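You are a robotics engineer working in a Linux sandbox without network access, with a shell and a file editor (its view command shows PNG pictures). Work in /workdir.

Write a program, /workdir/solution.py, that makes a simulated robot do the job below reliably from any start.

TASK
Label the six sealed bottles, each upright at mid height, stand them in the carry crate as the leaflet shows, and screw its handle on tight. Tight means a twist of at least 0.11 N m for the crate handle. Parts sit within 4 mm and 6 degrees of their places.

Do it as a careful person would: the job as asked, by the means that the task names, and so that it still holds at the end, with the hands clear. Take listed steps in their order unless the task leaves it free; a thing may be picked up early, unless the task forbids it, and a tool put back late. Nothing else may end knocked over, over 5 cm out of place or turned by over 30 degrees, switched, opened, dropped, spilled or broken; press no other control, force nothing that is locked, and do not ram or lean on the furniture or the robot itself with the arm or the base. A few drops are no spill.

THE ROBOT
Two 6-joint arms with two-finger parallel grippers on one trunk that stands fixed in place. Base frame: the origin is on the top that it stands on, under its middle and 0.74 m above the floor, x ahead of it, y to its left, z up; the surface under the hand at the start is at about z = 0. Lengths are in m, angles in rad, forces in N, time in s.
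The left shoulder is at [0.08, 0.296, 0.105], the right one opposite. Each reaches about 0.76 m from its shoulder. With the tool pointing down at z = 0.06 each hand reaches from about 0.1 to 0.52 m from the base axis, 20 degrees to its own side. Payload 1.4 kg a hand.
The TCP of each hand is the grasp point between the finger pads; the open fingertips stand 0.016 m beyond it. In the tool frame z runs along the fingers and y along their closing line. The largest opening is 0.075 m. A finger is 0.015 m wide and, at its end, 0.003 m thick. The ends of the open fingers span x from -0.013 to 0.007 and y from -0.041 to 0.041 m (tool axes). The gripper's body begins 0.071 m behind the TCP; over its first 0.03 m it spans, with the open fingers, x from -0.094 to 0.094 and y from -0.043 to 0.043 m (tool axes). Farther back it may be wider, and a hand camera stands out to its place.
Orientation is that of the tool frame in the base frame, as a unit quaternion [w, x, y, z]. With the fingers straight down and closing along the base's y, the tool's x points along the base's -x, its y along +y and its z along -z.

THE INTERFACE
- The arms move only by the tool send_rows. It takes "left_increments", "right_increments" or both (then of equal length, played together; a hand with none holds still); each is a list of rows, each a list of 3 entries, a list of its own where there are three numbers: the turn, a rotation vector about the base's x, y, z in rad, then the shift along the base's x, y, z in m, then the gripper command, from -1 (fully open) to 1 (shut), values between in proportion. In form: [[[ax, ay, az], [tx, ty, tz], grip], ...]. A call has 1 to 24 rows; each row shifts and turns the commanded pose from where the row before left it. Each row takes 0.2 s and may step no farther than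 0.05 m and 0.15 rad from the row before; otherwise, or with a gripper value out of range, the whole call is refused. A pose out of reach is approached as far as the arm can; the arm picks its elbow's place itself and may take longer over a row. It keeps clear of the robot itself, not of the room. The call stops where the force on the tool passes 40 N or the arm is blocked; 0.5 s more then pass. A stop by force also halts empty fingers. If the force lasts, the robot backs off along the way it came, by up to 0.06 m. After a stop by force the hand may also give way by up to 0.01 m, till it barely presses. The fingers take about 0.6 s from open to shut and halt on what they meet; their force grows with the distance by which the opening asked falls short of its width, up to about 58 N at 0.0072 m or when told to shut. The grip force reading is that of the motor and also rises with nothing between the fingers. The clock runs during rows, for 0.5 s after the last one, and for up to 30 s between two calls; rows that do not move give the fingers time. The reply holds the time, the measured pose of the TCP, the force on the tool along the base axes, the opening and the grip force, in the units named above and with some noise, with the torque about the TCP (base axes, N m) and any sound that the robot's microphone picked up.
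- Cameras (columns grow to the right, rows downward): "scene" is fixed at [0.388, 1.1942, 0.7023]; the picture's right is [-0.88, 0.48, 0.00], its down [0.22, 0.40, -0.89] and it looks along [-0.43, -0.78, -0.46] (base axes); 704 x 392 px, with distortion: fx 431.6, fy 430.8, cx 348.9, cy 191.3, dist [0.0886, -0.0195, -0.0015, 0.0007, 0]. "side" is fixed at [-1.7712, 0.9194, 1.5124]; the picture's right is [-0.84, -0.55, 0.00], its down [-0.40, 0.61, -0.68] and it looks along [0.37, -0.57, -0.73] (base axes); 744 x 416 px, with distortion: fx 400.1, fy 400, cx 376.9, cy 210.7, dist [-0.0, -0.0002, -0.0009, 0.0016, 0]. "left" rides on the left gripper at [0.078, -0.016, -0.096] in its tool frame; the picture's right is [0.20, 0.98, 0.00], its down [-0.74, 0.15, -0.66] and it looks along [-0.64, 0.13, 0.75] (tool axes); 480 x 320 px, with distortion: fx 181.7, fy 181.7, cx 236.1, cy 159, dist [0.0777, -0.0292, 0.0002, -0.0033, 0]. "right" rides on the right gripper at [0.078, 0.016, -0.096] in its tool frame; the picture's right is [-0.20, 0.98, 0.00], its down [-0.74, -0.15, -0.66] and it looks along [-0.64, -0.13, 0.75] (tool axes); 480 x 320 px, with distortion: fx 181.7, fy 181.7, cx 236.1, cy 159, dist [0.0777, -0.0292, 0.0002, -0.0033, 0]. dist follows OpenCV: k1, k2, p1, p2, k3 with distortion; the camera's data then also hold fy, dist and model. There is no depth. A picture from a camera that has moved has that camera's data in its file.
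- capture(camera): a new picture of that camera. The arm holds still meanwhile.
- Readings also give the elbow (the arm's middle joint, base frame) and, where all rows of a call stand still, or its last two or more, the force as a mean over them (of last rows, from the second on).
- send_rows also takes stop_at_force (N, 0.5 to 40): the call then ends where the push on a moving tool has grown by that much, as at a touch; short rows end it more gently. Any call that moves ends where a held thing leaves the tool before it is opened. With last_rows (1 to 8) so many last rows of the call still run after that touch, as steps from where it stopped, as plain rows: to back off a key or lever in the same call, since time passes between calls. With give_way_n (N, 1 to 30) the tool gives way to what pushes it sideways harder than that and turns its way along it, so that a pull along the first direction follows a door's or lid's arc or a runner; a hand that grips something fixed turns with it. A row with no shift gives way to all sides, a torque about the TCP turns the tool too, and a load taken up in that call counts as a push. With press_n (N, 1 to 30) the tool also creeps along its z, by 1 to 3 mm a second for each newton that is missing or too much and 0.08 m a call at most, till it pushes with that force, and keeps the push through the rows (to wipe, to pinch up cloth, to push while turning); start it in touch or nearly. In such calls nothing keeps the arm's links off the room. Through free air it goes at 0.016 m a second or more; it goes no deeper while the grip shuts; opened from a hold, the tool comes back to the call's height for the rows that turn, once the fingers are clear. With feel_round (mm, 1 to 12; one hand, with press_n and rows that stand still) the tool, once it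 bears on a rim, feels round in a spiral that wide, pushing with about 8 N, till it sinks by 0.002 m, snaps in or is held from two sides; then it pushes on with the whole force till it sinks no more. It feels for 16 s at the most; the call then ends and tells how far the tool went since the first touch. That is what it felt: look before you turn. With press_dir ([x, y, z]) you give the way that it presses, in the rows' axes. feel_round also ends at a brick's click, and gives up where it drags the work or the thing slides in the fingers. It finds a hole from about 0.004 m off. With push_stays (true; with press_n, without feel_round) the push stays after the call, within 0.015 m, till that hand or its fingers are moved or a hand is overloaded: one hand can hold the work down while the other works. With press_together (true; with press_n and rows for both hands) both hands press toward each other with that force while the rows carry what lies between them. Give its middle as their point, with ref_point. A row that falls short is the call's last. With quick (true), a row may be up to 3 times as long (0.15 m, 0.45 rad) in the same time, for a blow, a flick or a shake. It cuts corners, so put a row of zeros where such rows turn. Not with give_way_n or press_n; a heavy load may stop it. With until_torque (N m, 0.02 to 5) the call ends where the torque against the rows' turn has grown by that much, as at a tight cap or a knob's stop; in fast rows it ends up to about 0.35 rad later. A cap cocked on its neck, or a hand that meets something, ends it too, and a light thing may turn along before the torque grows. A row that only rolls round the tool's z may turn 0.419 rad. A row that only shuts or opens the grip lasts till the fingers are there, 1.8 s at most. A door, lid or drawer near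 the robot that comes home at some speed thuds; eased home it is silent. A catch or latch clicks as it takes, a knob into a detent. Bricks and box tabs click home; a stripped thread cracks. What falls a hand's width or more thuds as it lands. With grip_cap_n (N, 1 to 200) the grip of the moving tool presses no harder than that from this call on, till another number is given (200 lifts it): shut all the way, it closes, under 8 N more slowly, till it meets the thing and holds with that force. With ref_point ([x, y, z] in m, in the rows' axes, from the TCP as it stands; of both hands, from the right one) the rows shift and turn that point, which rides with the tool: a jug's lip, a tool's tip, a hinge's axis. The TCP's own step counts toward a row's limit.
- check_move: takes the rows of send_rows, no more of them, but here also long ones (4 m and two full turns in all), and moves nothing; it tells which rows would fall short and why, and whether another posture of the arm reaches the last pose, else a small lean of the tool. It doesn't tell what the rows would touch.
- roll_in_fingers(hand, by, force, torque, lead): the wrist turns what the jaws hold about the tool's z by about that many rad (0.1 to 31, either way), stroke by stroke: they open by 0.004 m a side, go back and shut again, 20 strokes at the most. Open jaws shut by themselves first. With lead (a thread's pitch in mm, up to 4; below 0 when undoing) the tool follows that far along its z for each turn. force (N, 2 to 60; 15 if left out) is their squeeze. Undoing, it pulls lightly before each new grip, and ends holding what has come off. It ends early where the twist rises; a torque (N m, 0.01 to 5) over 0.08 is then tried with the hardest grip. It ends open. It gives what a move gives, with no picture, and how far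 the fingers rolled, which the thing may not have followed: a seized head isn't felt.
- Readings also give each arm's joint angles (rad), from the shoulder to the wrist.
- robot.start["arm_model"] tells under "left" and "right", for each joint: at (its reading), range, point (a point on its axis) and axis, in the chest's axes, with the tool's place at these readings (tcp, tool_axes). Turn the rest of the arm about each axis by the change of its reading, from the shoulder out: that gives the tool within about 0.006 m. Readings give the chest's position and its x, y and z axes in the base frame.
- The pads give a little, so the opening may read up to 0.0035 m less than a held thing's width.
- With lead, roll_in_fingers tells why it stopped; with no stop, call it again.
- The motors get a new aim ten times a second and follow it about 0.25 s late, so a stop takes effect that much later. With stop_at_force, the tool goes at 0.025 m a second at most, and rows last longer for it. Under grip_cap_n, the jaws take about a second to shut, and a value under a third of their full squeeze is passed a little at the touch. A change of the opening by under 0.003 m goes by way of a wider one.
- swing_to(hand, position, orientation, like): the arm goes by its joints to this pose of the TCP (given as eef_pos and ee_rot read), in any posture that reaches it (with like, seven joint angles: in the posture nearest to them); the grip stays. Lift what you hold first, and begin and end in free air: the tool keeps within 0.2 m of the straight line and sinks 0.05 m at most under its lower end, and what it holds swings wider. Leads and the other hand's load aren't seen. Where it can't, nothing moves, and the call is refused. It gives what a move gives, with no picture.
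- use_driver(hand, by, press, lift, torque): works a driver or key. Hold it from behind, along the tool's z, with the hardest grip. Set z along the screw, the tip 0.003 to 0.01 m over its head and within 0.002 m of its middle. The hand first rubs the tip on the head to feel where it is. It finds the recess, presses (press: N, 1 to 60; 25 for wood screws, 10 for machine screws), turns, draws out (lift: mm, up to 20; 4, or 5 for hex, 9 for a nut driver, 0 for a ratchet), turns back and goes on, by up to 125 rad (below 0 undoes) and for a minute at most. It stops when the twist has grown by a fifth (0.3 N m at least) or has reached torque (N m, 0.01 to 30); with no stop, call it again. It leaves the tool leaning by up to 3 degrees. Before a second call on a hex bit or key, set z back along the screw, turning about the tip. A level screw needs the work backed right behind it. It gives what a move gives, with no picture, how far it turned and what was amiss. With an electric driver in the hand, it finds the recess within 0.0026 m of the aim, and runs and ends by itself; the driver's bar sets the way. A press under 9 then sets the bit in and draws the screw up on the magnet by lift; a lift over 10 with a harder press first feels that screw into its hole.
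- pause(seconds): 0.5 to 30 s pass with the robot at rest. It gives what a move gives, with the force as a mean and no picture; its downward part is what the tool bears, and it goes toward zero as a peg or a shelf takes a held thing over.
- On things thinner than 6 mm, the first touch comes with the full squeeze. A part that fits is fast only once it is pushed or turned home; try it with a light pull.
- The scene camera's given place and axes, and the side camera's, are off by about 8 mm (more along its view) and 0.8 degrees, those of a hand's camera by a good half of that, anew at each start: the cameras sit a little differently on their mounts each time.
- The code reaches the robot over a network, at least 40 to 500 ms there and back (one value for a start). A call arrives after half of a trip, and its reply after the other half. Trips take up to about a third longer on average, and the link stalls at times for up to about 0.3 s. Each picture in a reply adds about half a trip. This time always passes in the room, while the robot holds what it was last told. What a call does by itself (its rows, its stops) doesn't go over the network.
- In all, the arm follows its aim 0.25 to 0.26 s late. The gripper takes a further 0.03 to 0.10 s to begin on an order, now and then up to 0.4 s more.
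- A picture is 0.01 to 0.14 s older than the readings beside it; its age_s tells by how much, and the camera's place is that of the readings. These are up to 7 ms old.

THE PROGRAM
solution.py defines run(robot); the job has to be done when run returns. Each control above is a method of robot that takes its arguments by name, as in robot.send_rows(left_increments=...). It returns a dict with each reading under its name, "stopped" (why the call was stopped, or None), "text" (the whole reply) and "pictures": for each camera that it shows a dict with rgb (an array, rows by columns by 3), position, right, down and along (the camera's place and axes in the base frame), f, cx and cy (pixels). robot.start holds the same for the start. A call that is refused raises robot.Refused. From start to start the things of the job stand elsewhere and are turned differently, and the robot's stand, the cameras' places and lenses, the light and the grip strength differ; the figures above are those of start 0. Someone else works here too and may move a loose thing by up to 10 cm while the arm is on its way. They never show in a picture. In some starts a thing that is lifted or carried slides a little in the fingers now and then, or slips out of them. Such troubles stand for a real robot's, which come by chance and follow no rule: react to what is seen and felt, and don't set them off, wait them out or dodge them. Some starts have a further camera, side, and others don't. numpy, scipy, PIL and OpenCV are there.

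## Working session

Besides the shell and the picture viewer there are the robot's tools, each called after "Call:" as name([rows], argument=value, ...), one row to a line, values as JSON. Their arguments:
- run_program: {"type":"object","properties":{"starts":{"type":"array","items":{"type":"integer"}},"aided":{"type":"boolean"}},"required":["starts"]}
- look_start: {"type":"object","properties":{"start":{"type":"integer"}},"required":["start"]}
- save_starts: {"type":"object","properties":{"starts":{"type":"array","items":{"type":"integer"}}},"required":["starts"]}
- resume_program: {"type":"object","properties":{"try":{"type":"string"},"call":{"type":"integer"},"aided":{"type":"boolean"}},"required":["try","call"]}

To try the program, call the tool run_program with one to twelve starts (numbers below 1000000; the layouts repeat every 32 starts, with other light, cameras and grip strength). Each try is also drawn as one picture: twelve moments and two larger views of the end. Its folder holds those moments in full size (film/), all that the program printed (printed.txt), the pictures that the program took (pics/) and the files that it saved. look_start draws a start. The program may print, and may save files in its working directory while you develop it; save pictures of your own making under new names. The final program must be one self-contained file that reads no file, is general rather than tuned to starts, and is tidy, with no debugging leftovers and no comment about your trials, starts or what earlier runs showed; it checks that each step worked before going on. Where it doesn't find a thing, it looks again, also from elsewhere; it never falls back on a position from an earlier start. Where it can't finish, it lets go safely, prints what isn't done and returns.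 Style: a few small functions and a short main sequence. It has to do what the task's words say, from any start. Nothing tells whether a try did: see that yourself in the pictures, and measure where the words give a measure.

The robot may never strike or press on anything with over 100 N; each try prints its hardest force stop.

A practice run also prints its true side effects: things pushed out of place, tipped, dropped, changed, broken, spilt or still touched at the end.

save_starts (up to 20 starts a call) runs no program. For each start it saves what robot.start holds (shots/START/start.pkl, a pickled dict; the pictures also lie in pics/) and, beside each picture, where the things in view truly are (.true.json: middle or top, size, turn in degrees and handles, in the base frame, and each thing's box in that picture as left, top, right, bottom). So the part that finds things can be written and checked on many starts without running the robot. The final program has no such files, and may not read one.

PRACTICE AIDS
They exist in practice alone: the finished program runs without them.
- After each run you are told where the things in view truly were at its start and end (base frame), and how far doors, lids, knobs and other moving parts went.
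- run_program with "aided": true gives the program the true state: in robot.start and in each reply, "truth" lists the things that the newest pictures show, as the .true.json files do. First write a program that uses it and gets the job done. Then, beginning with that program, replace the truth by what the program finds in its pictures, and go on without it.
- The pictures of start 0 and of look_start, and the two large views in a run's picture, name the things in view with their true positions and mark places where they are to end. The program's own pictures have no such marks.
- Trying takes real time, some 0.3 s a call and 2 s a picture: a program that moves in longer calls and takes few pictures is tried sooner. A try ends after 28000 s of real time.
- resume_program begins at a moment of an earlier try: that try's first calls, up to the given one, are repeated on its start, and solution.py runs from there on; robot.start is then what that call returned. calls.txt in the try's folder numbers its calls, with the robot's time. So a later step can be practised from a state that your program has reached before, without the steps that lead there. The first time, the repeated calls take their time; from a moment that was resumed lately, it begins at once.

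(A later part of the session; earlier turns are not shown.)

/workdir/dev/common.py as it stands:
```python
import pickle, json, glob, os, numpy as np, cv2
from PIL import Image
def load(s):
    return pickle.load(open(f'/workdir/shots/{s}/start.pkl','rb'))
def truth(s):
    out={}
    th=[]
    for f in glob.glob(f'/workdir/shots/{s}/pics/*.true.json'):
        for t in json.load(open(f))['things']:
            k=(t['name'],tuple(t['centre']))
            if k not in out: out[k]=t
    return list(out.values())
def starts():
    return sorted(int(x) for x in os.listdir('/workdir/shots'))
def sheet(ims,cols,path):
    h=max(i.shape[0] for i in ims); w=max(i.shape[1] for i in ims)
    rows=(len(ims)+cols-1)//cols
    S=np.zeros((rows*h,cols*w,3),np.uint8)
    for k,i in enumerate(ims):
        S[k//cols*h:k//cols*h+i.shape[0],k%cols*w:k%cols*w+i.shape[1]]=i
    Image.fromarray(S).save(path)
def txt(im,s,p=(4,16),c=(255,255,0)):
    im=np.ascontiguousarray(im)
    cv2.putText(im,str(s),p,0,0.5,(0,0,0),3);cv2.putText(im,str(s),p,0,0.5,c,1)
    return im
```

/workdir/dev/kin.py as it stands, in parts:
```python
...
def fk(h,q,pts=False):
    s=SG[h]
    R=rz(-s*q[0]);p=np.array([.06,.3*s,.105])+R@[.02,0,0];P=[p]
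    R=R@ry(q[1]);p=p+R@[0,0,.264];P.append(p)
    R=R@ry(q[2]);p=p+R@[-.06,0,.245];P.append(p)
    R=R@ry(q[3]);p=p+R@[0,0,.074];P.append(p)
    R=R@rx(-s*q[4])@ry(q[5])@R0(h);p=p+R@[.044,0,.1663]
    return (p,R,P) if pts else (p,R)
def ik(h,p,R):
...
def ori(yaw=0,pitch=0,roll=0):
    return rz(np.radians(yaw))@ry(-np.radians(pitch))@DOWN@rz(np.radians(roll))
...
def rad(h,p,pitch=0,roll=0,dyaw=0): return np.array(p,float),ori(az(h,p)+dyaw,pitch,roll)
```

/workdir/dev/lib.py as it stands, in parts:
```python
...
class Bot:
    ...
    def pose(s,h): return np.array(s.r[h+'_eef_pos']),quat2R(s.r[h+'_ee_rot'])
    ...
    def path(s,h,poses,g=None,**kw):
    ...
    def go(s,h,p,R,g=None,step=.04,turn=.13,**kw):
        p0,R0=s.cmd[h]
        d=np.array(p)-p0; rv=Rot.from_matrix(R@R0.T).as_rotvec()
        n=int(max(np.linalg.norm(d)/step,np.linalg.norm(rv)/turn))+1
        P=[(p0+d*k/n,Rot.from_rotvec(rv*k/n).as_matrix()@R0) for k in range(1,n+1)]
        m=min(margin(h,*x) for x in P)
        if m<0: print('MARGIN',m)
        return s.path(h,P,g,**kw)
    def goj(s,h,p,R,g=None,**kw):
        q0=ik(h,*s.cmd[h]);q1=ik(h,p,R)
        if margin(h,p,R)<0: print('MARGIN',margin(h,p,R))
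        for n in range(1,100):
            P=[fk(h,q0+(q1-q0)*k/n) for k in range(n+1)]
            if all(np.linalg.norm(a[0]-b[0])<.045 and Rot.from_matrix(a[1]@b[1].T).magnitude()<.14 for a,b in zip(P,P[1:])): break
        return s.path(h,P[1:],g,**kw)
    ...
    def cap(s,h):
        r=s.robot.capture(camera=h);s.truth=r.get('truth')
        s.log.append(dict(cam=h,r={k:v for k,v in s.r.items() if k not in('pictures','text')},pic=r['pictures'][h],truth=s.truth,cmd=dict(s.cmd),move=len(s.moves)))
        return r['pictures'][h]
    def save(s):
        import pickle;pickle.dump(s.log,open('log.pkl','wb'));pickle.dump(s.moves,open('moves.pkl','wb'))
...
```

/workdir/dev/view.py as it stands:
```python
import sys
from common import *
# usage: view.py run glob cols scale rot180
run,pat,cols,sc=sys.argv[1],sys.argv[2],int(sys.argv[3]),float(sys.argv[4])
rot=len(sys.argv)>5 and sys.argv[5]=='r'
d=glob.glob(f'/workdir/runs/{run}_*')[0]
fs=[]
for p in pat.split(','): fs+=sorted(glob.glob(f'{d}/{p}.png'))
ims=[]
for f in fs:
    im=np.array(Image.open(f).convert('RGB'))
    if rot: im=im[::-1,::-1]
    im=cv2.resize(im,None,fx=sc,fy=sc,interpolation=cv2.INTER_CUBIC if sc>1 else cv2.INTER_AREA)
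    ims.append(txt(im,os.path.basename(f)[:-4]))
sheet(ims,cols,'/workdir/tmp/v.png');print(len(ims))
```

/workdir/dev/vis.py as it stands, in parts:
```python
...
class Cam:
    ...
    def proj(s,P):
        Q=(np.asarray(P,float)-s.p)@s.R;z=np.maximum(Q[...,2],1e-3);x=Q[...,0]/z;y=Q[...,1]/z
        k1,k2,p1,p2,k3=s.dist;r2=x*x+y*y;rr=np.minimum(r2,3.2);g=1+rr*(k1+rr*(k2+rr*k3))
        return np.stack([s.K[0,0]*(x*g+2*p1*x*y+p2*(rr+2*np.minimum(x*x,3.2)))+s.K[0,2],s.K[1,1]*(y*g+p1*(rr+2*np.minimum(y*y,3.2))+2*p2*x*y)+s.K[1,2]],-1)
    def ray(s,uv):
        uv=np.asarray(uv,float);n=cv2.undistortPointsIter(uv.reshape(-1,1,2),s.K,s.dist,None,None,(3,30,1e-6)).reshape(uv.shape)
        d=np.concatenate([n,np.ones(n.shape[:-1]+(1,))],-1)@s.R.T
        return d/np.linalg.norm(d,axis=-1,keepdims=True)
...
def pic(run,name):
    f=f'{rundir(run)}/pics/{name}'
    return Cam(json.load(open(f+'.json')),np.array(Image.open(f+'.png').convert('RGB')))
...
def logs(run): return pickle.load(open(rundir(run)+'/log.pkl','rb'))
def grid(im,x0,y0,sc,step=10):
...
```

```bash
cd /workdir/dev; head -c 1800 ../runs/022_start0/printed.txt; ls ../runs/022_start0/pics | head -40; python3 view.py 022 'pics/*_right,pics/*_left' 4 0.9 r
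```

```text
MARGIN -0.18162525533238627
  t93.5 [ 0.3614 -0.0898  0.1779] e [  1.4 -39.8 -22.1] [-1.6 -2.2 -3.1] F [0.4, -0.1, 0.3] M [0.0, -0.03, 0.0] gap 0.0749 0.1  ['right hand out of reach, approached as far as the arm can: row 1 (row 1: joint 4 at its end (1 is at the shoulder); short by 0.02 m and 0.035 rad)']
   TRUTH [('bottle', [0.203, 0.028, 0.043], 0.0, 90, [0.013, 0.072]), (' label', [0.203, 0.037, 0.064], 180.0, 2, [0.059, 0.069]), ('cradle', [0.203, 0.045, 0.018], -90.0, 0, [0.0, 0.036])]
  t102.7 [ 0.1984 -0.0452  0.0423] e [2.6 0.1 6.3] [ 0.3 -0.6  0. ] F [0.5, 1.1, 0.9] M [0.06, -0.02, -0.02] gap 0.032 8.7  
   TRUTH [('bottle', [0.204, 0.028, 0.043], 1.0, 90, [0.013, 0.072]), (' label', [0.203, 0.037, 0.064], -180.0, 3, [0.059, 0.069]), ('cradle', [0.204, 0.045, 0.018], -90.0, 0, [0.0, 0.036])]
  t105.0 [ 0.1992 -0.0395  0.075 ] e [ -0.8   0.9 -11.6] [1.7 1.  0.1] F [-0.7, -2.9, -3.4] M [-0.06, -0.06, 0.13] gap 0.0316 7.9  
   TRUTH [('bottle', [0.203, 0.031, 0.059], -62.0, 77, [0.014, 0.103]), (' label', [0.204, 0.045, 0.077], 179.0, 13, [0.068, 0.086]), ('cradle', [0.204, 0.045, 0.018], -90.0, 0, [0.0, 0.036])]
  t106.9 [ 0.199  -0.0268  0.1108] e [ -1.   -1.3 -11.7] [1.6 0.9 0.1] F [-0.6, -1.5, -2.6] M [-0.07, -0.02, 0.01] gap 0.0315 7.4  
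   TRUTH [('bottle', [0.203, 0.036, 0.077], -78.0, 59, [0.013, 0.141]), (' label', [0.205, 0.056, 0.091], 178.0, 31, [0.076, 0.105]), ('cradle', [0.204, 0.045, 0.018], -90.0, 0, [0.0, 0.036])]
  t108.8 [ 0.2004 -0.0045  0.1429] e [  0.4  -2.6 -10.5] [1.5 0.7 0.1] F [-0.5, 0.9, -4.3] M [-0.08, 0.02, 0.01] gap 0.0316 7.5  
   TRUTH [('bottle', [0.204, 0.037, 0.087], -82.0, 29, [0.005, 0.169]), (' label', [0.205, 0.06, 0.089], 178.0, 61, [0.069, 0.109]), ('cradle', [0.204, 0.045, 0.018], -90.0, 0, [0.0, 0.036])]
  t111.2 [0.202129_right.json
129_right.png
130_left.json
130_left.png
132_right.json
132_right.png
134_right.json
134_right.png
137_right.json
137_right.png
139_right.json
139_right.png
141_right.json
141_right.png
144_right.json
144_right.png
146_right.json
146_right.png
148_right.json
148_right.png
149_left.json
149_left.png
151_right.json
151_right.png
152_left.json
152_left.png
13
```

View /workdir/tmp/v.png

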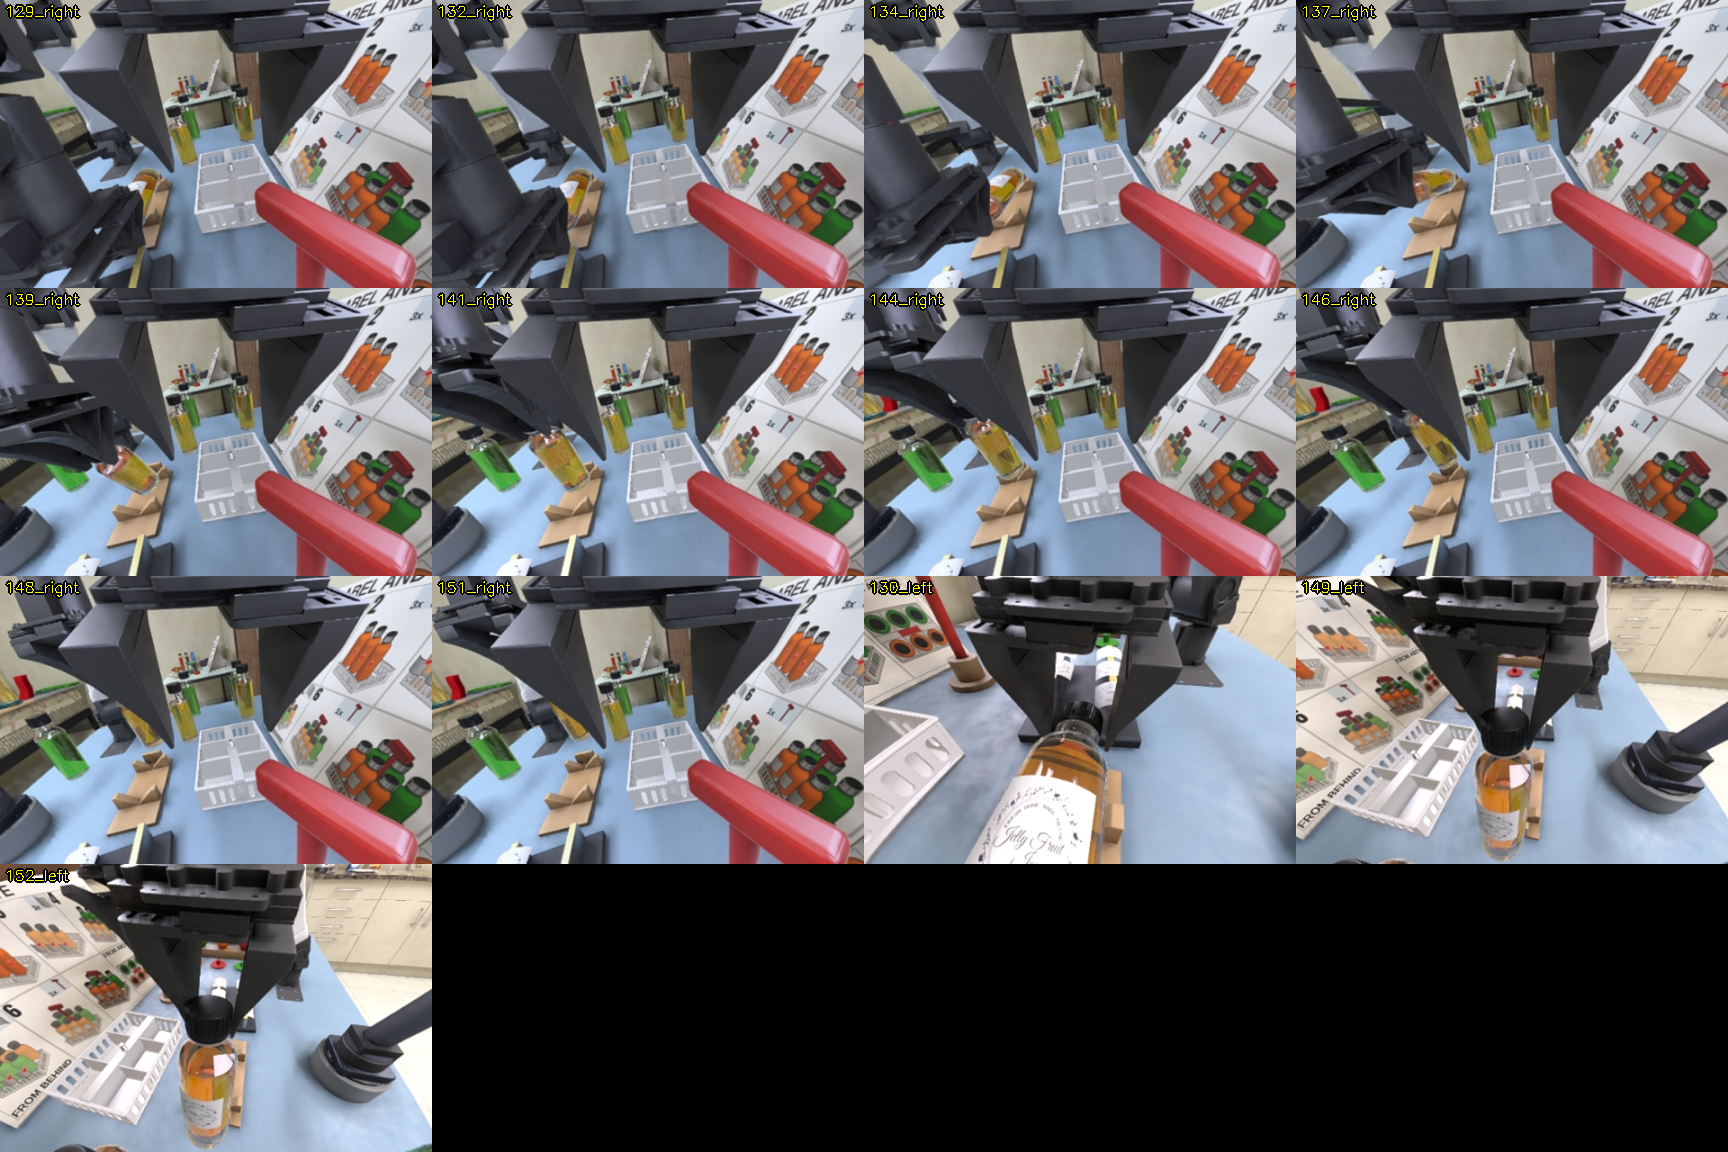

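```bash
cd /workdir/dev
python3 - <<'EOF'
from vis import *
a=np.array(Image.open('../runs/022_start0/pics/129_right.png').convert('RGB'))[::-1,::-1]
b=np.array(Image.open('../runs/022_start0/pics/152_left.png').convert('RGB'))[::-1,::-1]
sheet([cv2.resize(a[20:300,310:480],None,fx=4,fy=4,interpolation=cv2.INTER_CUBIC),cv2.resize(b[0:280,0:190],None,fx=4,fy=4,interpolation=cv2.INTER_CUBIC)],2,'../tmp/v.png')
EOF
cat ../start0/pics/000_scene.true.json 2>/dev/null | head -c 1500; ls ../start0/pics ../shots/0/pics
```

```text
../shots/0/pics:
000_left.json
000_left.png
000_left.true.json
000_right.json
000_right.png
000_right.true.json
000_scene.json
000_scene.png
000_scene.true.json
000_side.json
000_side.png
000_side.true.json

../start0/pics:
000_left.json
000_left.png
000_right.json
000_right.png
000_scene.json
000_scene.png
000_side.json
000_side.png
```

View /workdir/tmp/v.png

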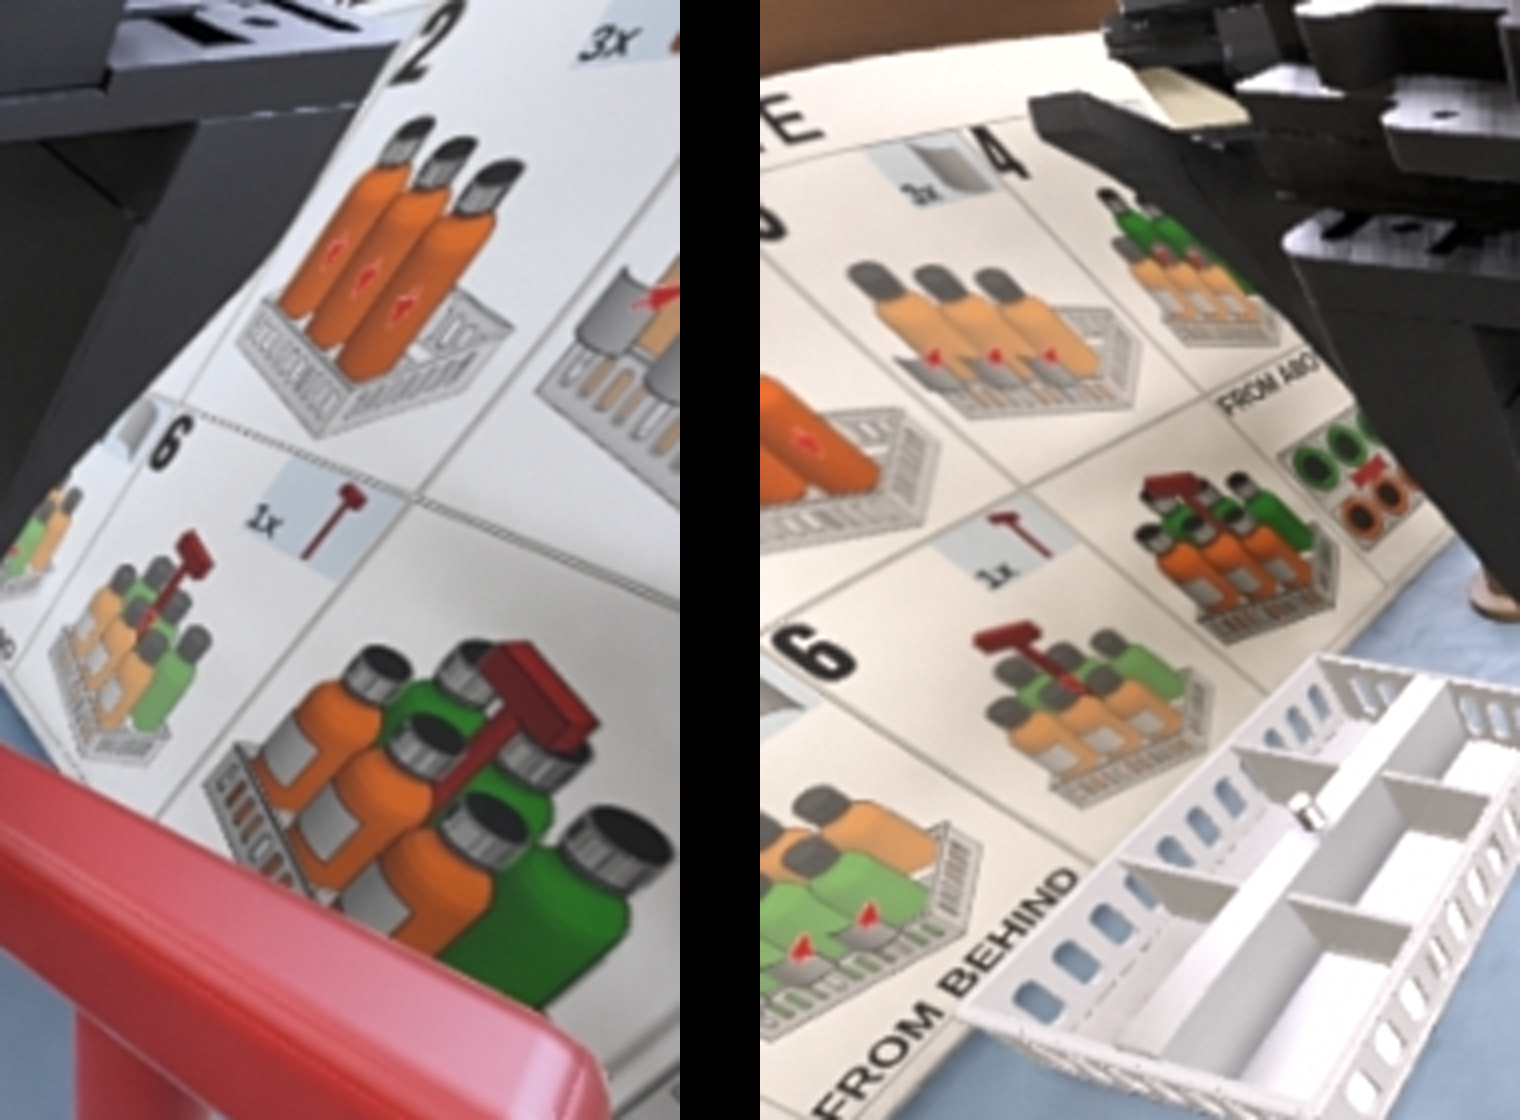

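```bash
cd /workdir; python3 -c "
import json
d=json.load(open('shots/0/pics/000_side.true.json'))
print({k:(v if k!='things' else len(v)) for k,v in d.items()})
for t in d['things'][:6]: print(t)
"
```

```text
{'time_s': 0.0, 'things': 16}
{'name': 'carry crate', 'centre': [0.377, 0.058, 0.031], 'size': [0.17, 0.128, 0.062], 'yaw': -92.0, 'tilt': 0, 'foot_top_z': [0.0, 0.062], 'box': [133, 135, 172, 162]}
{'name': 'sealed bottle', 'centre': [0.188, 0.19, 0.079], 'size': [0.05, 0.05, 0.157], 'yaw': -57.0, 'tilt': 0, 'foot_top_z': [0.0, 0.157], 'box': [138, 153, 158, 179]}
{'name': 'sticky label', 'centre': [0.18, -0.088, 0.042], 'size': [0.037, 0.04, 0.008], 'yaw': -173.0, 'tilt': 0, 'foot_top_z': [0.038, 0.046]}
{'name': 'sealed bottle', 'centre': [0.275, 0.202, 0.079], 'size': [0.05, 0.05, 0.157], 'yaw': 50.0, 'tilt': 0, 'foot_top_z': [0.0, 0.157], 'box': [128, 148, 146, 173]}
{'name': 'sticky label', 'centre': [0.186, -0.143, 0.042], 'size': [0.037, 0.04, 0.008], 'yaw': -173.0, 'tilt': 0, 'foot_top_z': [0.038, 0.046]}
{'name': 'sealed bottle', 'centre': [0.456, 0.264, 0.079], 'size': [0.05, 0.05, 0.157], 'yaw': 102.0, 'tilt': 0, 'foot_top_z': [0.0, 0.157], 'box': [97, 145, 118, 169]}
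```

```bash
cd /workdir/dev; tail -3 ../runs/016_start0/calls.txt; tail -3 ../runs/016_start0/printed.txt | cut -c1-300; python3 - <<'EOF'
from vis import *
for r in ['006','009_start0','022']:
    try: L=logs(r) if '_' not in r else pickle.load(open(f'/workdir/runs/{r}/log.pkl','rb'))
    except Exception as e: print(e);continue
    print({str(t) for l in L if l['truth'] for t in l['truth'] if 'leaf' in t['name']})
EOF
cat > ../solution.py <<'EOF'
import sys; sys.path.insert(0,'/workdir/dev')
from lib import *
H='right'
def run(robot):
    b=Bot(robot)
    b.go('left',b.cmd['left'][0]+[0,0,.03],b.cmd['left'][1])
    b.goj('left',*rad('left',[.3,.35,.27],40))
    b.goj(H,*rad(H,[.36,-.26,.2],40))
    for p,h,pit in[([.50,-.11,.16],15,45),([.52,-.10,.155],10,45),([.52,-.13,.155],10,45),([.52,-.08,.165],25,45),([.51,-.10,.14],10,40),([.53,-.10,.17],10,50),([.545,-.11,.2],10,55),([.56,-.18,.24],5,60)]:
        b.go(H,p,ori(h,pit));b.cap(H)
    b.save()
EOF
```

```text
147 204.8 s send_rows
148 205.9 s send_rows
149 206.2 s capture
   TRUTH [(' crate', [0.403, 0.053, 0.031], 176.0, 0, [0.0, 0.062]), ('handle', [0.403, 0.053, 0.126], -111.0, 0, [0.048, 0.204])] gap 0.0305 M [-0.07, 0.17, 0.22] lag6 -0.036
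   TRUTH [(' crate', [0.403, 0.053, 0.031], 176.0, 0, [0.0, 0.062]), ('handle', [0.403, 0.053, 0.126], -111.0, 0, [0.048, 0.204])] gap 0.0531 M [-0.08, -0.03, 0.01] lag6 -0.006

[Errno 2] No such file or directory: '/workdir/runs/006_start0/log.pkl'
set()
set()
```

Call:
resume_program(try="016_start0", call=149, aided=true)

```text
start 0: the program ran to its end; ended at 225 s after 19 calls; force stops 0; side effects: none; picture: runs/023_start0/film.png
truly, at the start (base frame, m): carry crate middle [0.377, 0.058, 0.031], turned -92.0 degrees; sealed bottle middle [0.188, 0.19, 0.079], turned -57.0 degrees; sticky label middle [0.18, -0.088, 0.042], turned -173.0 degrees; sealed bottle middle [0.275, 0.202, 0.079], turned 50.0 degrees; sticky label middle [0.186, -0.143, 0.042], turned -173.0 degrees; sealed bottle middle [0.456, 0.264, 0.079], turned 102.0 degrees; sticky label middle [0.193, -0.198, 0.042], turned -173.0 degrees; sealed bottle middle [0.009, 0.148, 0.079], turned 95.0 degrees; sticky label middle [0.245, -0.081, 0.042], turned -173.0 degrees; sealed bottle middle [0.284, 0.363, 0.079], turned 7.0 degrees; sticky label middle [0.252, -0.135, 0.042], turned -173.0 degrees; sealed bottle middle [0.46, 0.366, 0.079], turned 98.0 degrees; crate handle middle [0.394, -0.15, 0.088], turned -59.0 degrees; funnel lid middle [0.386, -0.363, 0.013], turned -90.0 degrees; funnel lid middle [0.298, -0.363, 0.013], turned -90.0 degrees; filling funnel middle [0.386, -0.453, 0.041], turned -90.0 degrees
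truly, at the end (base frame, m): carry crate middle [0.404, 0.051, 0.031], turned 173.0 degrees; sealed bottle middle [0.188, 0.19, 0.079], turned -57.0 degrees; sticky label middle [0.18, -0.088, 0.042], turned -173.0 degrees; sealed bottle middle [0.275, 0.202, 0.079], turned 50.0 degrees; sticky label middle [0.186, -0.143, 0.042], turned -173.0 degrees; sealed bottle middle [0.456, 0.264, 0.079], turned 102.0 degrees; sticky label middle [0.193, -0.198, 0.042], turned -173.0 degrees; sealed bottle middle [0.009, 0.148, 0.079], turned 95.0 degrees; sticky label middle [0.245, -0.081, 0.042], turned -173.0 degrees; sealed bottle middle [0.284, 0.363, 0.079], turned 7.0 degrees; sticky label middle [0.252, -0.135, 0.042], turned -173.0 degrees; sealed bottle middle [0.46, 0.366, 0.079], turned 98.0 degrees; sticky label middle [0.258, -0.19, 0.042], turned -173.0 degrees; crate handle middle [0.404, 0.051, 0.126], turned -114.0 degrees; leaflet middle [0.595, -0.043, 0.133], turned -92.0 degrees; handle stand middle [0.395, -0.147, 0.02], turned -58.0 degrees
  t206.0 [0.3851 0.0594 0.2947] e [-0.2  0.6  2.6] [-0.1 -0.1 -0.1] F [-3.3, 2.9, -4.8] M [-0.05, -0.05, 0.04] gap 0.0519 0.0  
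  t210.4 [0.2996 0.3489 0.2685] e [-0.4 -1.1 -1.5] [ 0.2  0.7 -1.1] F [-0.6, -0.1, -1.1] M [-0.02, 0.02, -0.01] gap 0.0519 0.0  
  t212.4 [ 0.3583 -0.2576  0.1984] e [-1.7  2.4 -1.6] [ 0.2 -0.2  0.9] F [0.0, 0.1, 0.6] M [0.03, 0.01, 0.04] gap 0.0749 0.1  
  t214.3 [ 0.4964 -0.1128  0.1593] e [-3.6 -2.8 -0.7] [-0.1  0.5  0.4] F [-5.8, -2.5, -2.0] M [0.03, 0.01, 0.04] gap 0.0749 0.1  
  t215.7 [ 0.519  -0.1015  0.1575] e [-1.  -1.5  2.5] [ 0.2 -0.2  0.6] F [-1.6, -0.5, -0.3] M [0.03, 0.01, 0.1] gap 0.0749 0.0  
  t216.9 [ 0.5202 -0.1299  0.1472] e [ 0.2  0.1 -7.8] [-0.8  1.2 -0.1] F [3.2, 1.9, 1.1] M [-0.04, 0.02, -0.03] gap 0.0749 0.1  
  t218.6 [ 0.5207 -0.083   0.1667] e [ 0.7 -3.   1.7] [ 0.1 -0.5 -0.8] F [-4.8, -2.4, -3.4] M [0.02, -0.09, -0.08] gap 0.0749 0.0  
  t220.2 [ 0.5114 -0.0993  0.1473] e [1.4 0.7 7.3] [ 0.8 -0.8  0.4] F [-1.6, -1.2, -1.2] M [0.04, -0.08, 0.08] gap 0.0749 0.1  
  t221.7 [ 0.5291 -0.0986  0.1632] e [-0.9  1.4 -6.8] [0.  1.2 0.3] F [3.4, 2.0, 0.6] M [-0.01, 0.09, 0.08] gap 0.0749 0.0  
  t222.9 [ 0.5418 -0.11    0.1833] e [ -3.2   0.  -16.7] [-0.7  2.3 -0.2] F [-1.4, 0.0, -2.1] M [0.0, 0.0, -0.01] gap 0.0749 0.0  
  t224.8 [ 0.5595 -0.1811  0.2281] e [ -0.5  -1.1 -11.9] [-0.4  1.9 -0.1] F [-0.7, 0.8, -1.3] M [0.0, -0.04, -0.05] gap 0.0749 0.1
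```

```bash
cd /workdir/dev; python3 view.py 023 'pics/*_right' 3 1.2 r; python3 -c "
from vis import *
print({str(t) for l in logs('023') for t in l['truth'] if 'leaf' in t['name']})"
```

```text
9
{"{'name': 'leaflet', 'centre': [0.595, -0.043, 0.133], 'size': [0.42, 0.193, 0.265], 'yaw': -92.0, 'tilt': 0, 'foot_top_z': [0.0, 0.265]}"}
```

View /workdir/tmp/v.png

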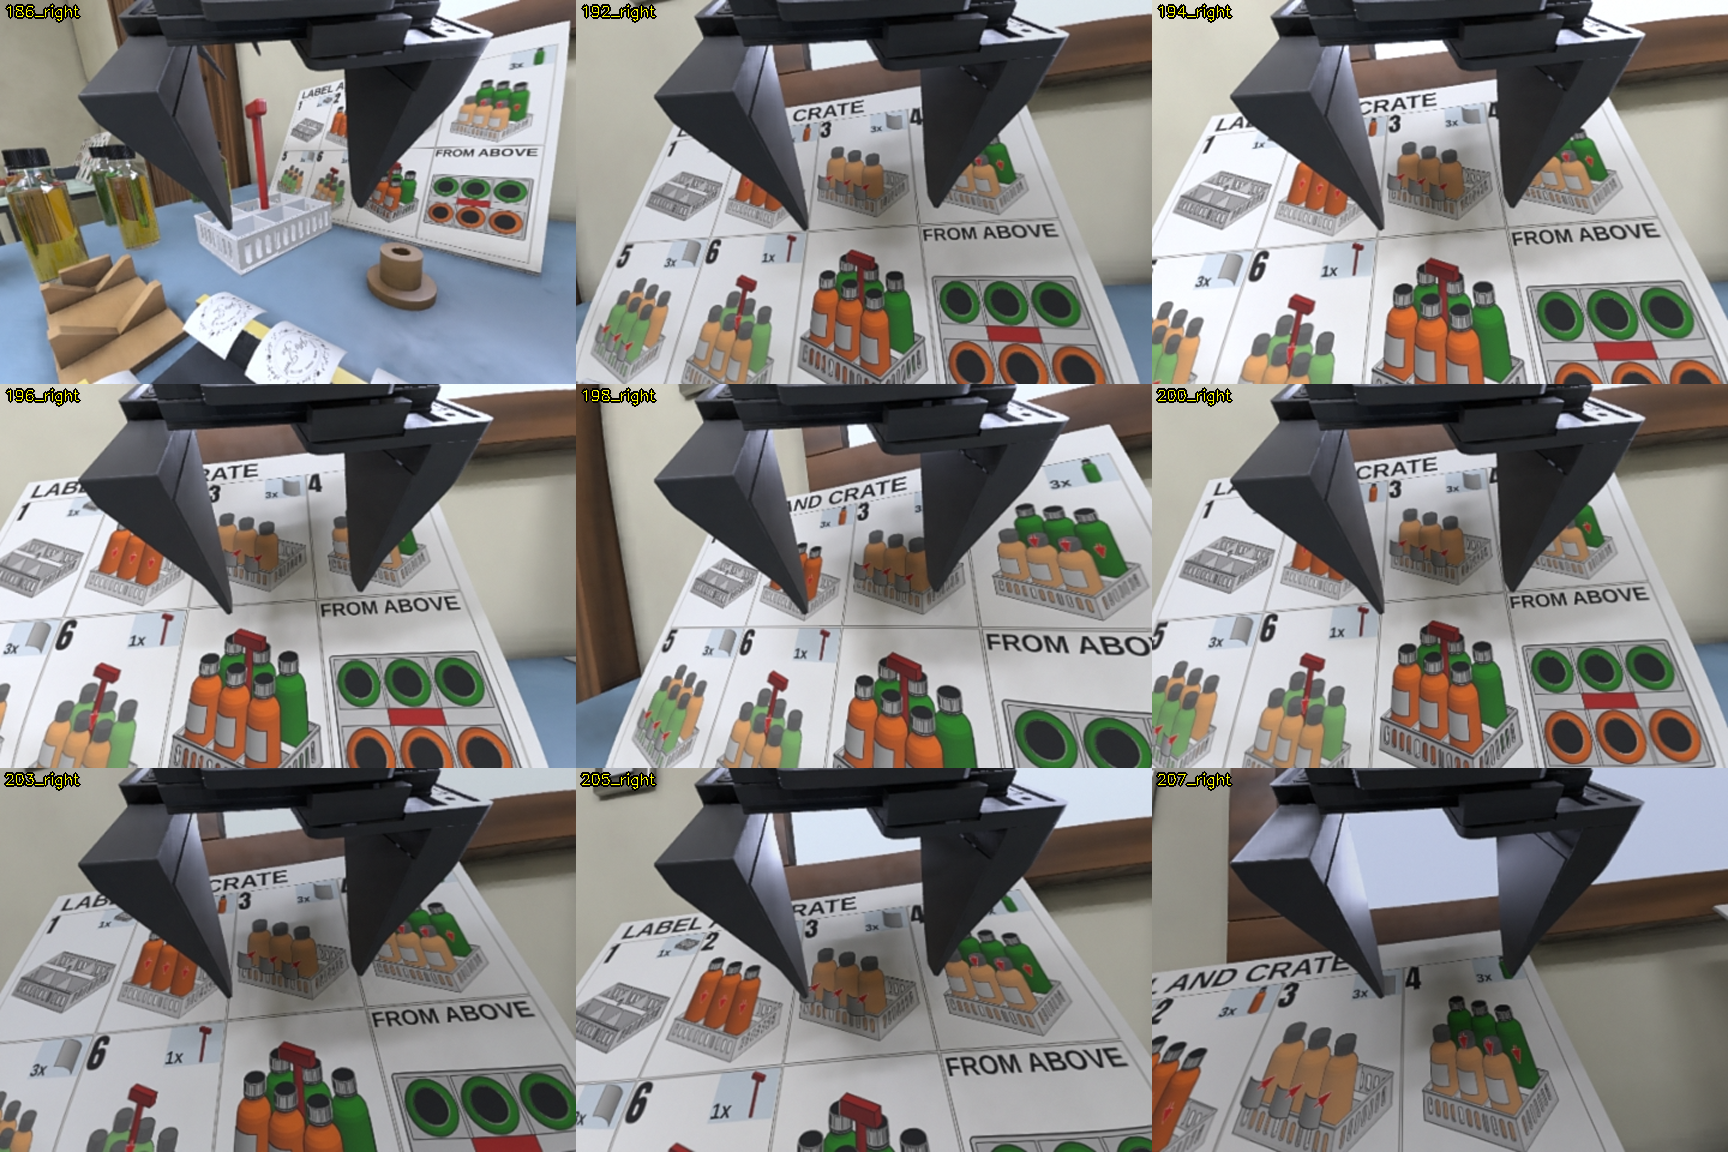

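```bash
cd /workdir/dev; python3 - <<'EOF'
from vis import *
c=pic('023','200_right')
# virtual frontal camera
d=c.ray(np.array([480-250.,320-262.]))
n=np.array([.81,-.03,-.585]);n/=np.linalg.norm(n)
right=np.cross(n,[0,0,1]);right/=np.linalg.norm(right);down=np.cross(n,right)
f=1500;u,v=np.meshgrid(np.arange(1100)-550,np.arange(1100)-550)
d0=d/(d@n)
P=c.p+(d0+u[...,None]/f*right+v[...,None]/f*down)*.2
uv=c.proj(P).astype(np.float32)
im=cv2.remap(c.rgb,uv,None,cv2.INTER_LANCZOS4)
Image.fromarray(im).save('../tmp/p7.png')
Image.fromarray(grid(im,0,0,1,50)).save('../tmp/v.png')
EOF
```

```text
(no output)
```

View /workdir/tmp/v.png

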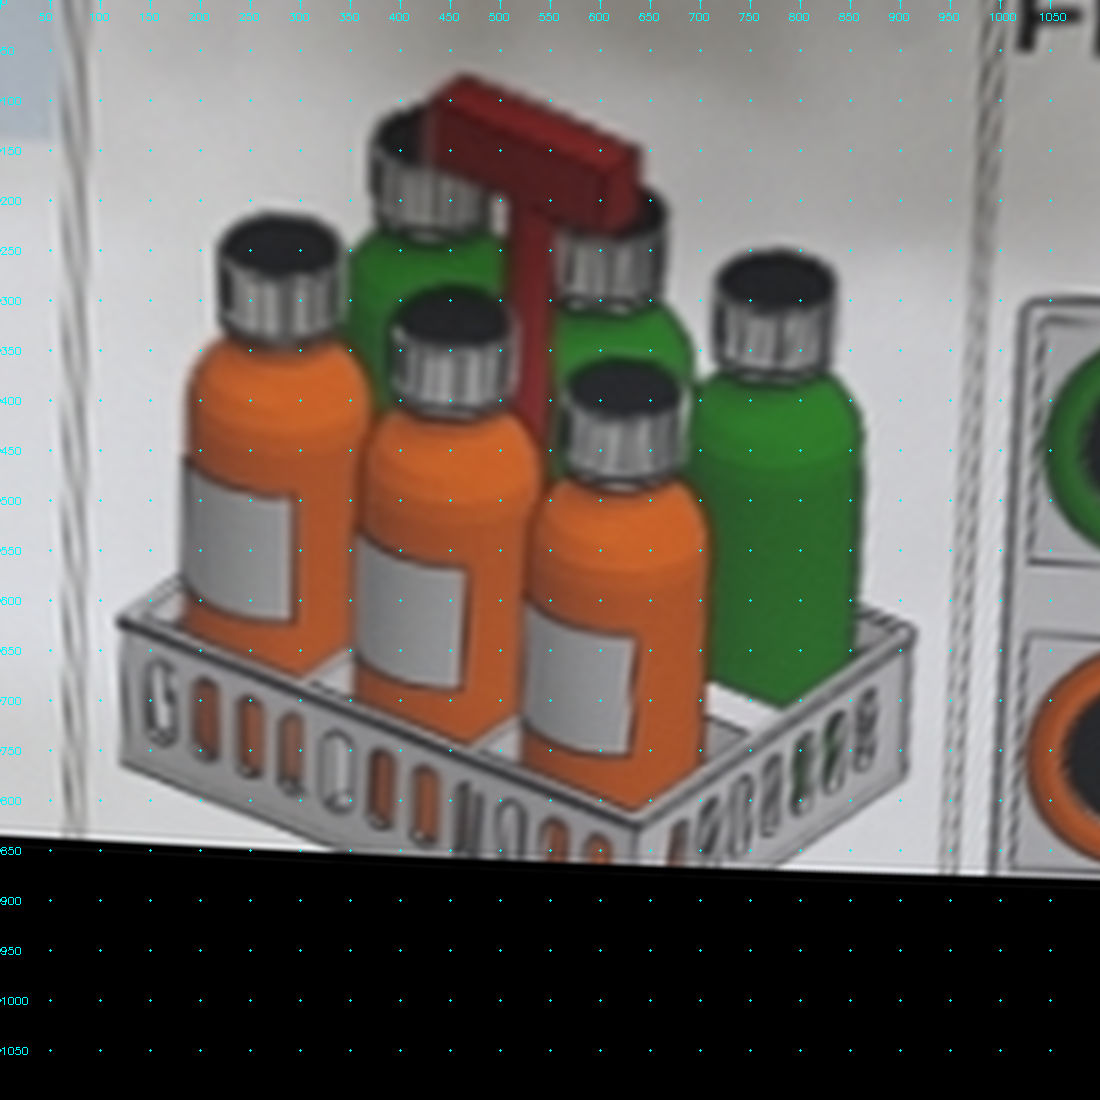

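```bash
cd /workdir/dev; python3 - <<'EOF'
from vis import *
from scipy.optimize import least_squares
def pts(x):
    f,zl,hl,yy,ang=x
    z=157+f;c,s=25.3*np.sin(ang),25.3*np.cos(ang)
    P=[((-56,-yy,z),(280,245)),((0,-yy,z),(452,318)),((56,-yy,z),(623,390)),((56,yy,z),(776,281)),
    ((-86.3,-65.7,45),(118,620)),((86.3,-65.7,45),(637,826)),((86.3,65.7,45),(917,630)),((-85,-64,0),(122,765)),((85,64,0),(907,772)),
    ((-29,-7.5,204),(430,98)),((-29,7.5,204),(463,72)),((29,7.5,204),(642,148)),((29,-7.5,204),(608,170)),((29,-7.5,186),(605,232))]
    for x0,a,b in[(-56,(296,497),(294,622)),(0,(468,569),(464,688)),(56,(638,638),(632,756))]:
        P+=[((x0+c,-yy-s,f+zl+hl/2),a),((x0+c,-yy-s,f+zl-hl/2),b)]
    return np.array([p for p,u in P]),np.array([u for p,u in P],float)
def pr(M,P): q=np.c_[P/100,np.ones(len(P))]@np.r_[M,1].reshape(3,4).T;return q[:,:2]/q[:,2:]
def res(v): P,U=pts(v[11:]);return (pr(v[:11],P)-U).ravel()
P,U=pts([3,70,40,35,.8]);A=np.linalg.lstsq(np.c_[P/100,np.ones(len(P))],U,rcond=None)[0].T
r=least_squares(res,np.r_[A.ravel(),0,0,0,3,70,40,35,.8]);print(r.x[11:],np.sqrt(np.diag(np.linalg.inv(r.jac.T@r.jac)))[11:]*r.fun.std()*1.3);print(r.fun.round(1))
im=np.array(Image.open('../tmp/p7.png'));f,zl,hl,yy,ang=r.x[11:]
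for x0 in(-56,0,56):
    for rr,z,col in[(16.7,157,(0,255,255)),(16.7,137,(0,255,255)),(25,115,(255,255,0)),(25.3,zl+20,(255,0,255)),(25.3,zl-20,(255,0,255))]:
        a=np.linspace(-1.5,2.2,25)
        for u in pr(r.x[:11],np.c_[x0+rr*np.sin(a),-yy-rr*np.cos(a),f+z+0*a]): cv2.circle(im,tuple(u.round().astype(int).tolist()),2,col,-1)
Image.fromarray(im[:880]).save('../tmp/v.png')
EOF
```

```text
[ 3.0444 74.1672 38.6644 35.8637  0.8211] [0.4131 0.4516 0.5167 0.5001 0.0141]
[ 1.2  1.1  1.7  0.4 -0.2 -0.8  1.7 -0.6 -2.2  1.5  1.6  1.6  1.1  1.9 -0.3 -2.5 -1.4 -1.1 -0.1 -2.3 -0.1  0.5 -2.4  1.  -1.   2.   0.4 -2.5  1.1  2.3  0.9 -0.6 -0.2
 -0.6  1.   1.1 -2.7 -1.8 -0.1 -0.4]
```

View /workdir/tmp/v.png

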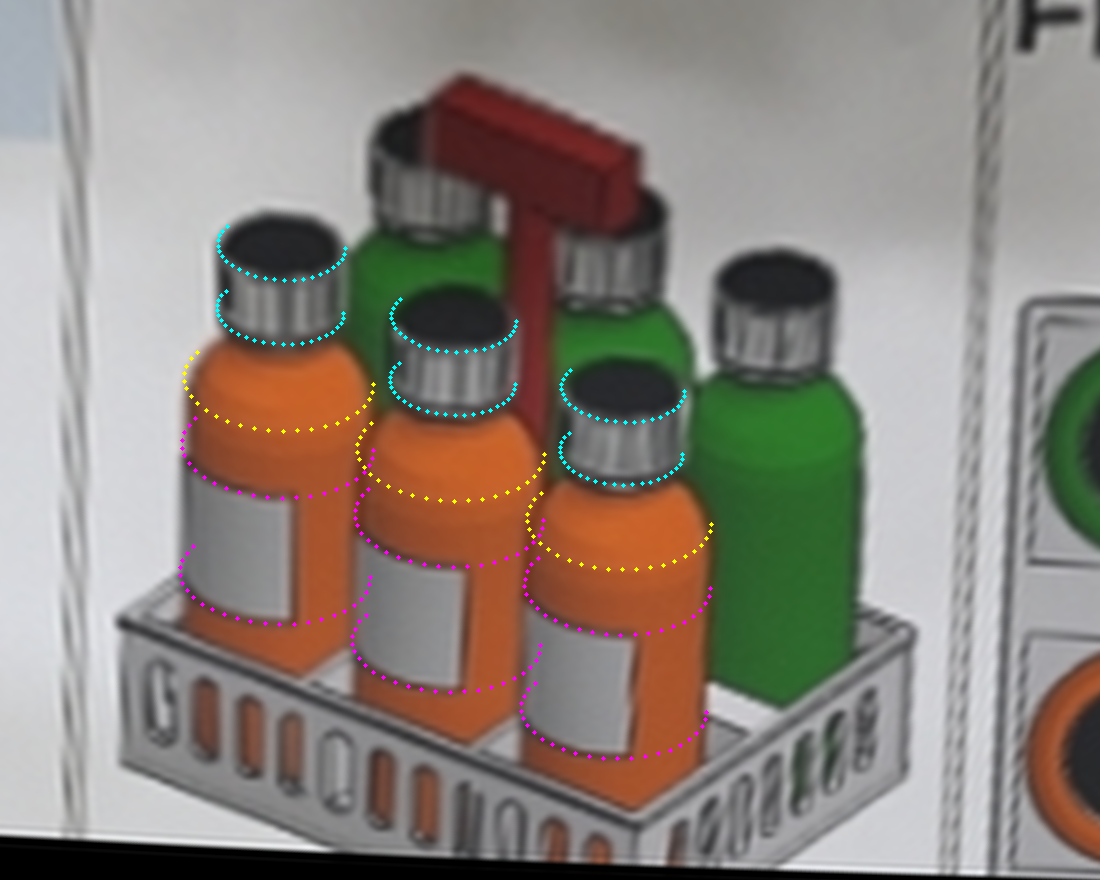

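```bash
cd /workdir/dev
python3 - <<'EOF'
from vis import *
import matplotlib
EOF
python3 - <<'EOF'
from vis import *
rows=[]
for run in ['009_start0','009_start11','009_start25']:
    M=[m for m in pickle.load(open(f'/workdir/runs/{run}/moves.pkl','rb')) if m[0]=='left']
    print(run)
    for j in range(6):
        o=[]
        for a,b in zip(M,M[1:]):
            if b[1] is None or b[3]: continue
            d=b[2][j]-a[2][j]
            if abs(d)>.03: o.append((np.sign(d),b[1][j]-b[2][j],fk('left',b[2])[0]))
        p=[x[1]*1000 for x in o if x[0]>0];m=[x[1]*1000 for x in o if x[0]<0]
        print(j+1,'+',np.round(sorted(p)).astype(int),'-',np.round(sorted(m)).astype(int))
EOF
python3 -c "
import pickle;s=pickle.load(open('/workdir/shots/0/start.pkl','rb'));print({k:v for k,v in s.items() if k not in('pictures','text','arm_model','truth')})"; python3 -c "import cv2,scipy,numpy;print(cv2.__version__,scipy.__version__,numpy.__version__,hasattr(cv2,'SIFT_create'))"
```

```text
009_start0
1 + [ 1  1  2  2  3  3  3  4  4  4  5  5  6  7  8 10] - [-9 -6 -6 -5 -4 -4 -3 -1  2]
2 + [ 3  7  7  7  7  8  9  9 10 10 14 14 17 17 20 21 25] - [-16 -14 -12 -12 -12 -10  -8  -8  -5]
3 + [-10   1   3   7   7   7   8   9  11  14] - [-32 -28 -24 -20 -18 -17 -17 -14 -13 -12 -10  -9  -8   0   1]
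4 + [-2 10 11 11 12 14 14 17 18 25] - [-13 -12 -12  -8  -7  -2  -1   0   0   3   6   8]
5 + [ 6  7  8  8  9  9  9  9  9 10 11 12 12 12 13] - [-16 -15 -14 -13 -12 -12 -11  -7   0]
6 + [-1  3  4  5  6  6  7  7  7  8  8 12 14 15] - [-11  -8  -8  -7  -7  -6  -5  -5  -5  -2  -2  -2   2]
009_start11
1 + [ 1  1  4  4  6  7  8 11 15 18] - [-15 -14  -8  -7  -6  -6  -5  -4  -3  -3  -3  -3   1   2]
2 + [ 1  5  5  5  6  8  9 13 13 13 16] - [-11  -9  -7  -7  -7  -6  -6  -5  -4  -1  -1   4]
3 + [ 4  4  5  6  6  7  7  8  8  9 10 10 10 11] - [-19 -17 -16 -13 -11 -11 -11  -9  -4  -3   0]
4 + [ 7  8  9 10 10 14 14 15 18 19] - [-20 -17 -15 -15 -13 -12 -10  -8  -8  -7  16  31]
5 + [ 0  2  6  6  7  8 11 12 13 14] - [-16 -15 -14 -14 -14 -11 -10 -10  -9  -8  -8  -7  -7  -3   0]
6 + [ 5  8  9 10 10 10 10 13 15 15 16 21] - [-27 -13 -13 -12 -11 -11 -10  -9  -6  -6  -3   1   5]
009_start25
1 + [-1  2  5  6  6  7  9  9 15 16] - [-10  -8  -8  -7  -5  -5  -5  -5  -4  -3  -3  -3  -3  -1   2]
2 + [-1  1  3  4  4  6  6  9 12 13 13] - [-15 -14 -12  -7  -7  -6  -6  -5  -4  -3  -2   2]
3 + [ 5  6  6  7  8 10 10 10 10 11 12 14 15 16 21] - [-18 -14 -11 -11 -11  -6  -6  -2  -2   3]
4 + [ 0  5  7 11 11 11 11 12 13 15 16 17 18 19] - [-16 -16 -16 -14 -14 -14 -11  13]
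5 + [-11   3   4   6   6   7   7   7   8   9] - [-12 -12 -11 -10 -10 -10  -8  -6  -6  -6  -5  -4  -2   0   2]
6 + [ 1  1  3  6  7  8  9  9  9 11 13 14 15 16] - [-12 -12 -12 -11  -8  -8  -6  -5  -5  -4  -3  -2   3]
{'stopped': None, 'clock': 0.0, 'left_eef_pos': [0.3888, 0.2207, 0.1278], 'left_ee_rot': [-0.001, 0.0, 1.0, -0.004], 'left_ft_force': [-0.1, 0.0, 0.3], 'left_moment': [0.02, 0.01, 0.04], 'left_finger_gap': 0.0751, 'left_gripper_force': 0.0, 'left_joint angles': [0.206, 0.429, 0.0, 1.29, 1.421, 1.564, 0.206], 'left_elbow': [0.187, 0.2725, 0.3455], 'right_eef_pos': [0.3984, -0.295, 0.1209], 'right_ee_rot': [-0.01, 0.002, 1.0, 0.006], 'right_ft_force': [-0.7, 0.1, -0.1], 'right_moment': [0.01, -0.03, 0.05], 'right_finger_gap': 0.0749, 'right_gripper_force': 0.0, 'right_joint angles': [0.009, 0.454, 0.0, 1.286, 1.422, 1.559, 0.012], 'right_elbow': [0.1963, -0.2994, 0.3422], 'chest position': [-0.0001, -0.0, 0.1049], 'chest axes': [[1.0, 0.0, 0.0], [0.0, 1.0, 0.0], [0.0, 0.0, 1.0]]}
4.12.0 1.16.1 2.3.5 TrueTraceback (most recent call last):
  File "<stdin>", line 2, in <module>
ModuleNotFoundError: No module named 'matplotlib'
```

```bash
cd /workdir; cat > solution.py <<'EOF'
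import sys; sys.path.insert(0,'/workdir/dev')
from lib import *
L='left'
def run(robot):
    b=Bot(robot);b.quiet=True;rng=np.random.default_rng(0)
    b.go(L,b.cmd[L][0]+[0,0,.1],ori(-10,30))
    def jm(Q): b.path(L,[fk(L,q) for q in Q])
    def q(): return ik(L,*b.pose(L))
    for p,pit in[([.4,.3,.25],30),([.25,.3,.21],15)]:
        b.goj(L,*rad(L,p,pit));q0=ik(L,*b.cmd[L])
        print('ramp')
        for s in list(range(0,41,5))+list(range(35,-41,-5)):
            jm([q0+s*.001]);print(s,((q()-q0)*1000).round(0))
        for name,amp,hold,n in[('d1',1,1,10),('d2',1,2,10),('d3',1.4,1,14)]:
            print(name)
            for k in range(4):
                qt=q0+rng.uniform(-.04,.04,6);A=np.array([12,28,30,22,18,16])*.001*amp*[1,1,-1,1,1,1]
                jm([qt]+[qt+A*(1-i/n)*(-1)**i for i in range(n) for _ in range(hold)]+[qt]);print(((q()-qt)*1000).round(0),((b.pose(L)[0]-fk(L,qt)[0])*1000).round(1))
EOF
```

```text
(no output)
```

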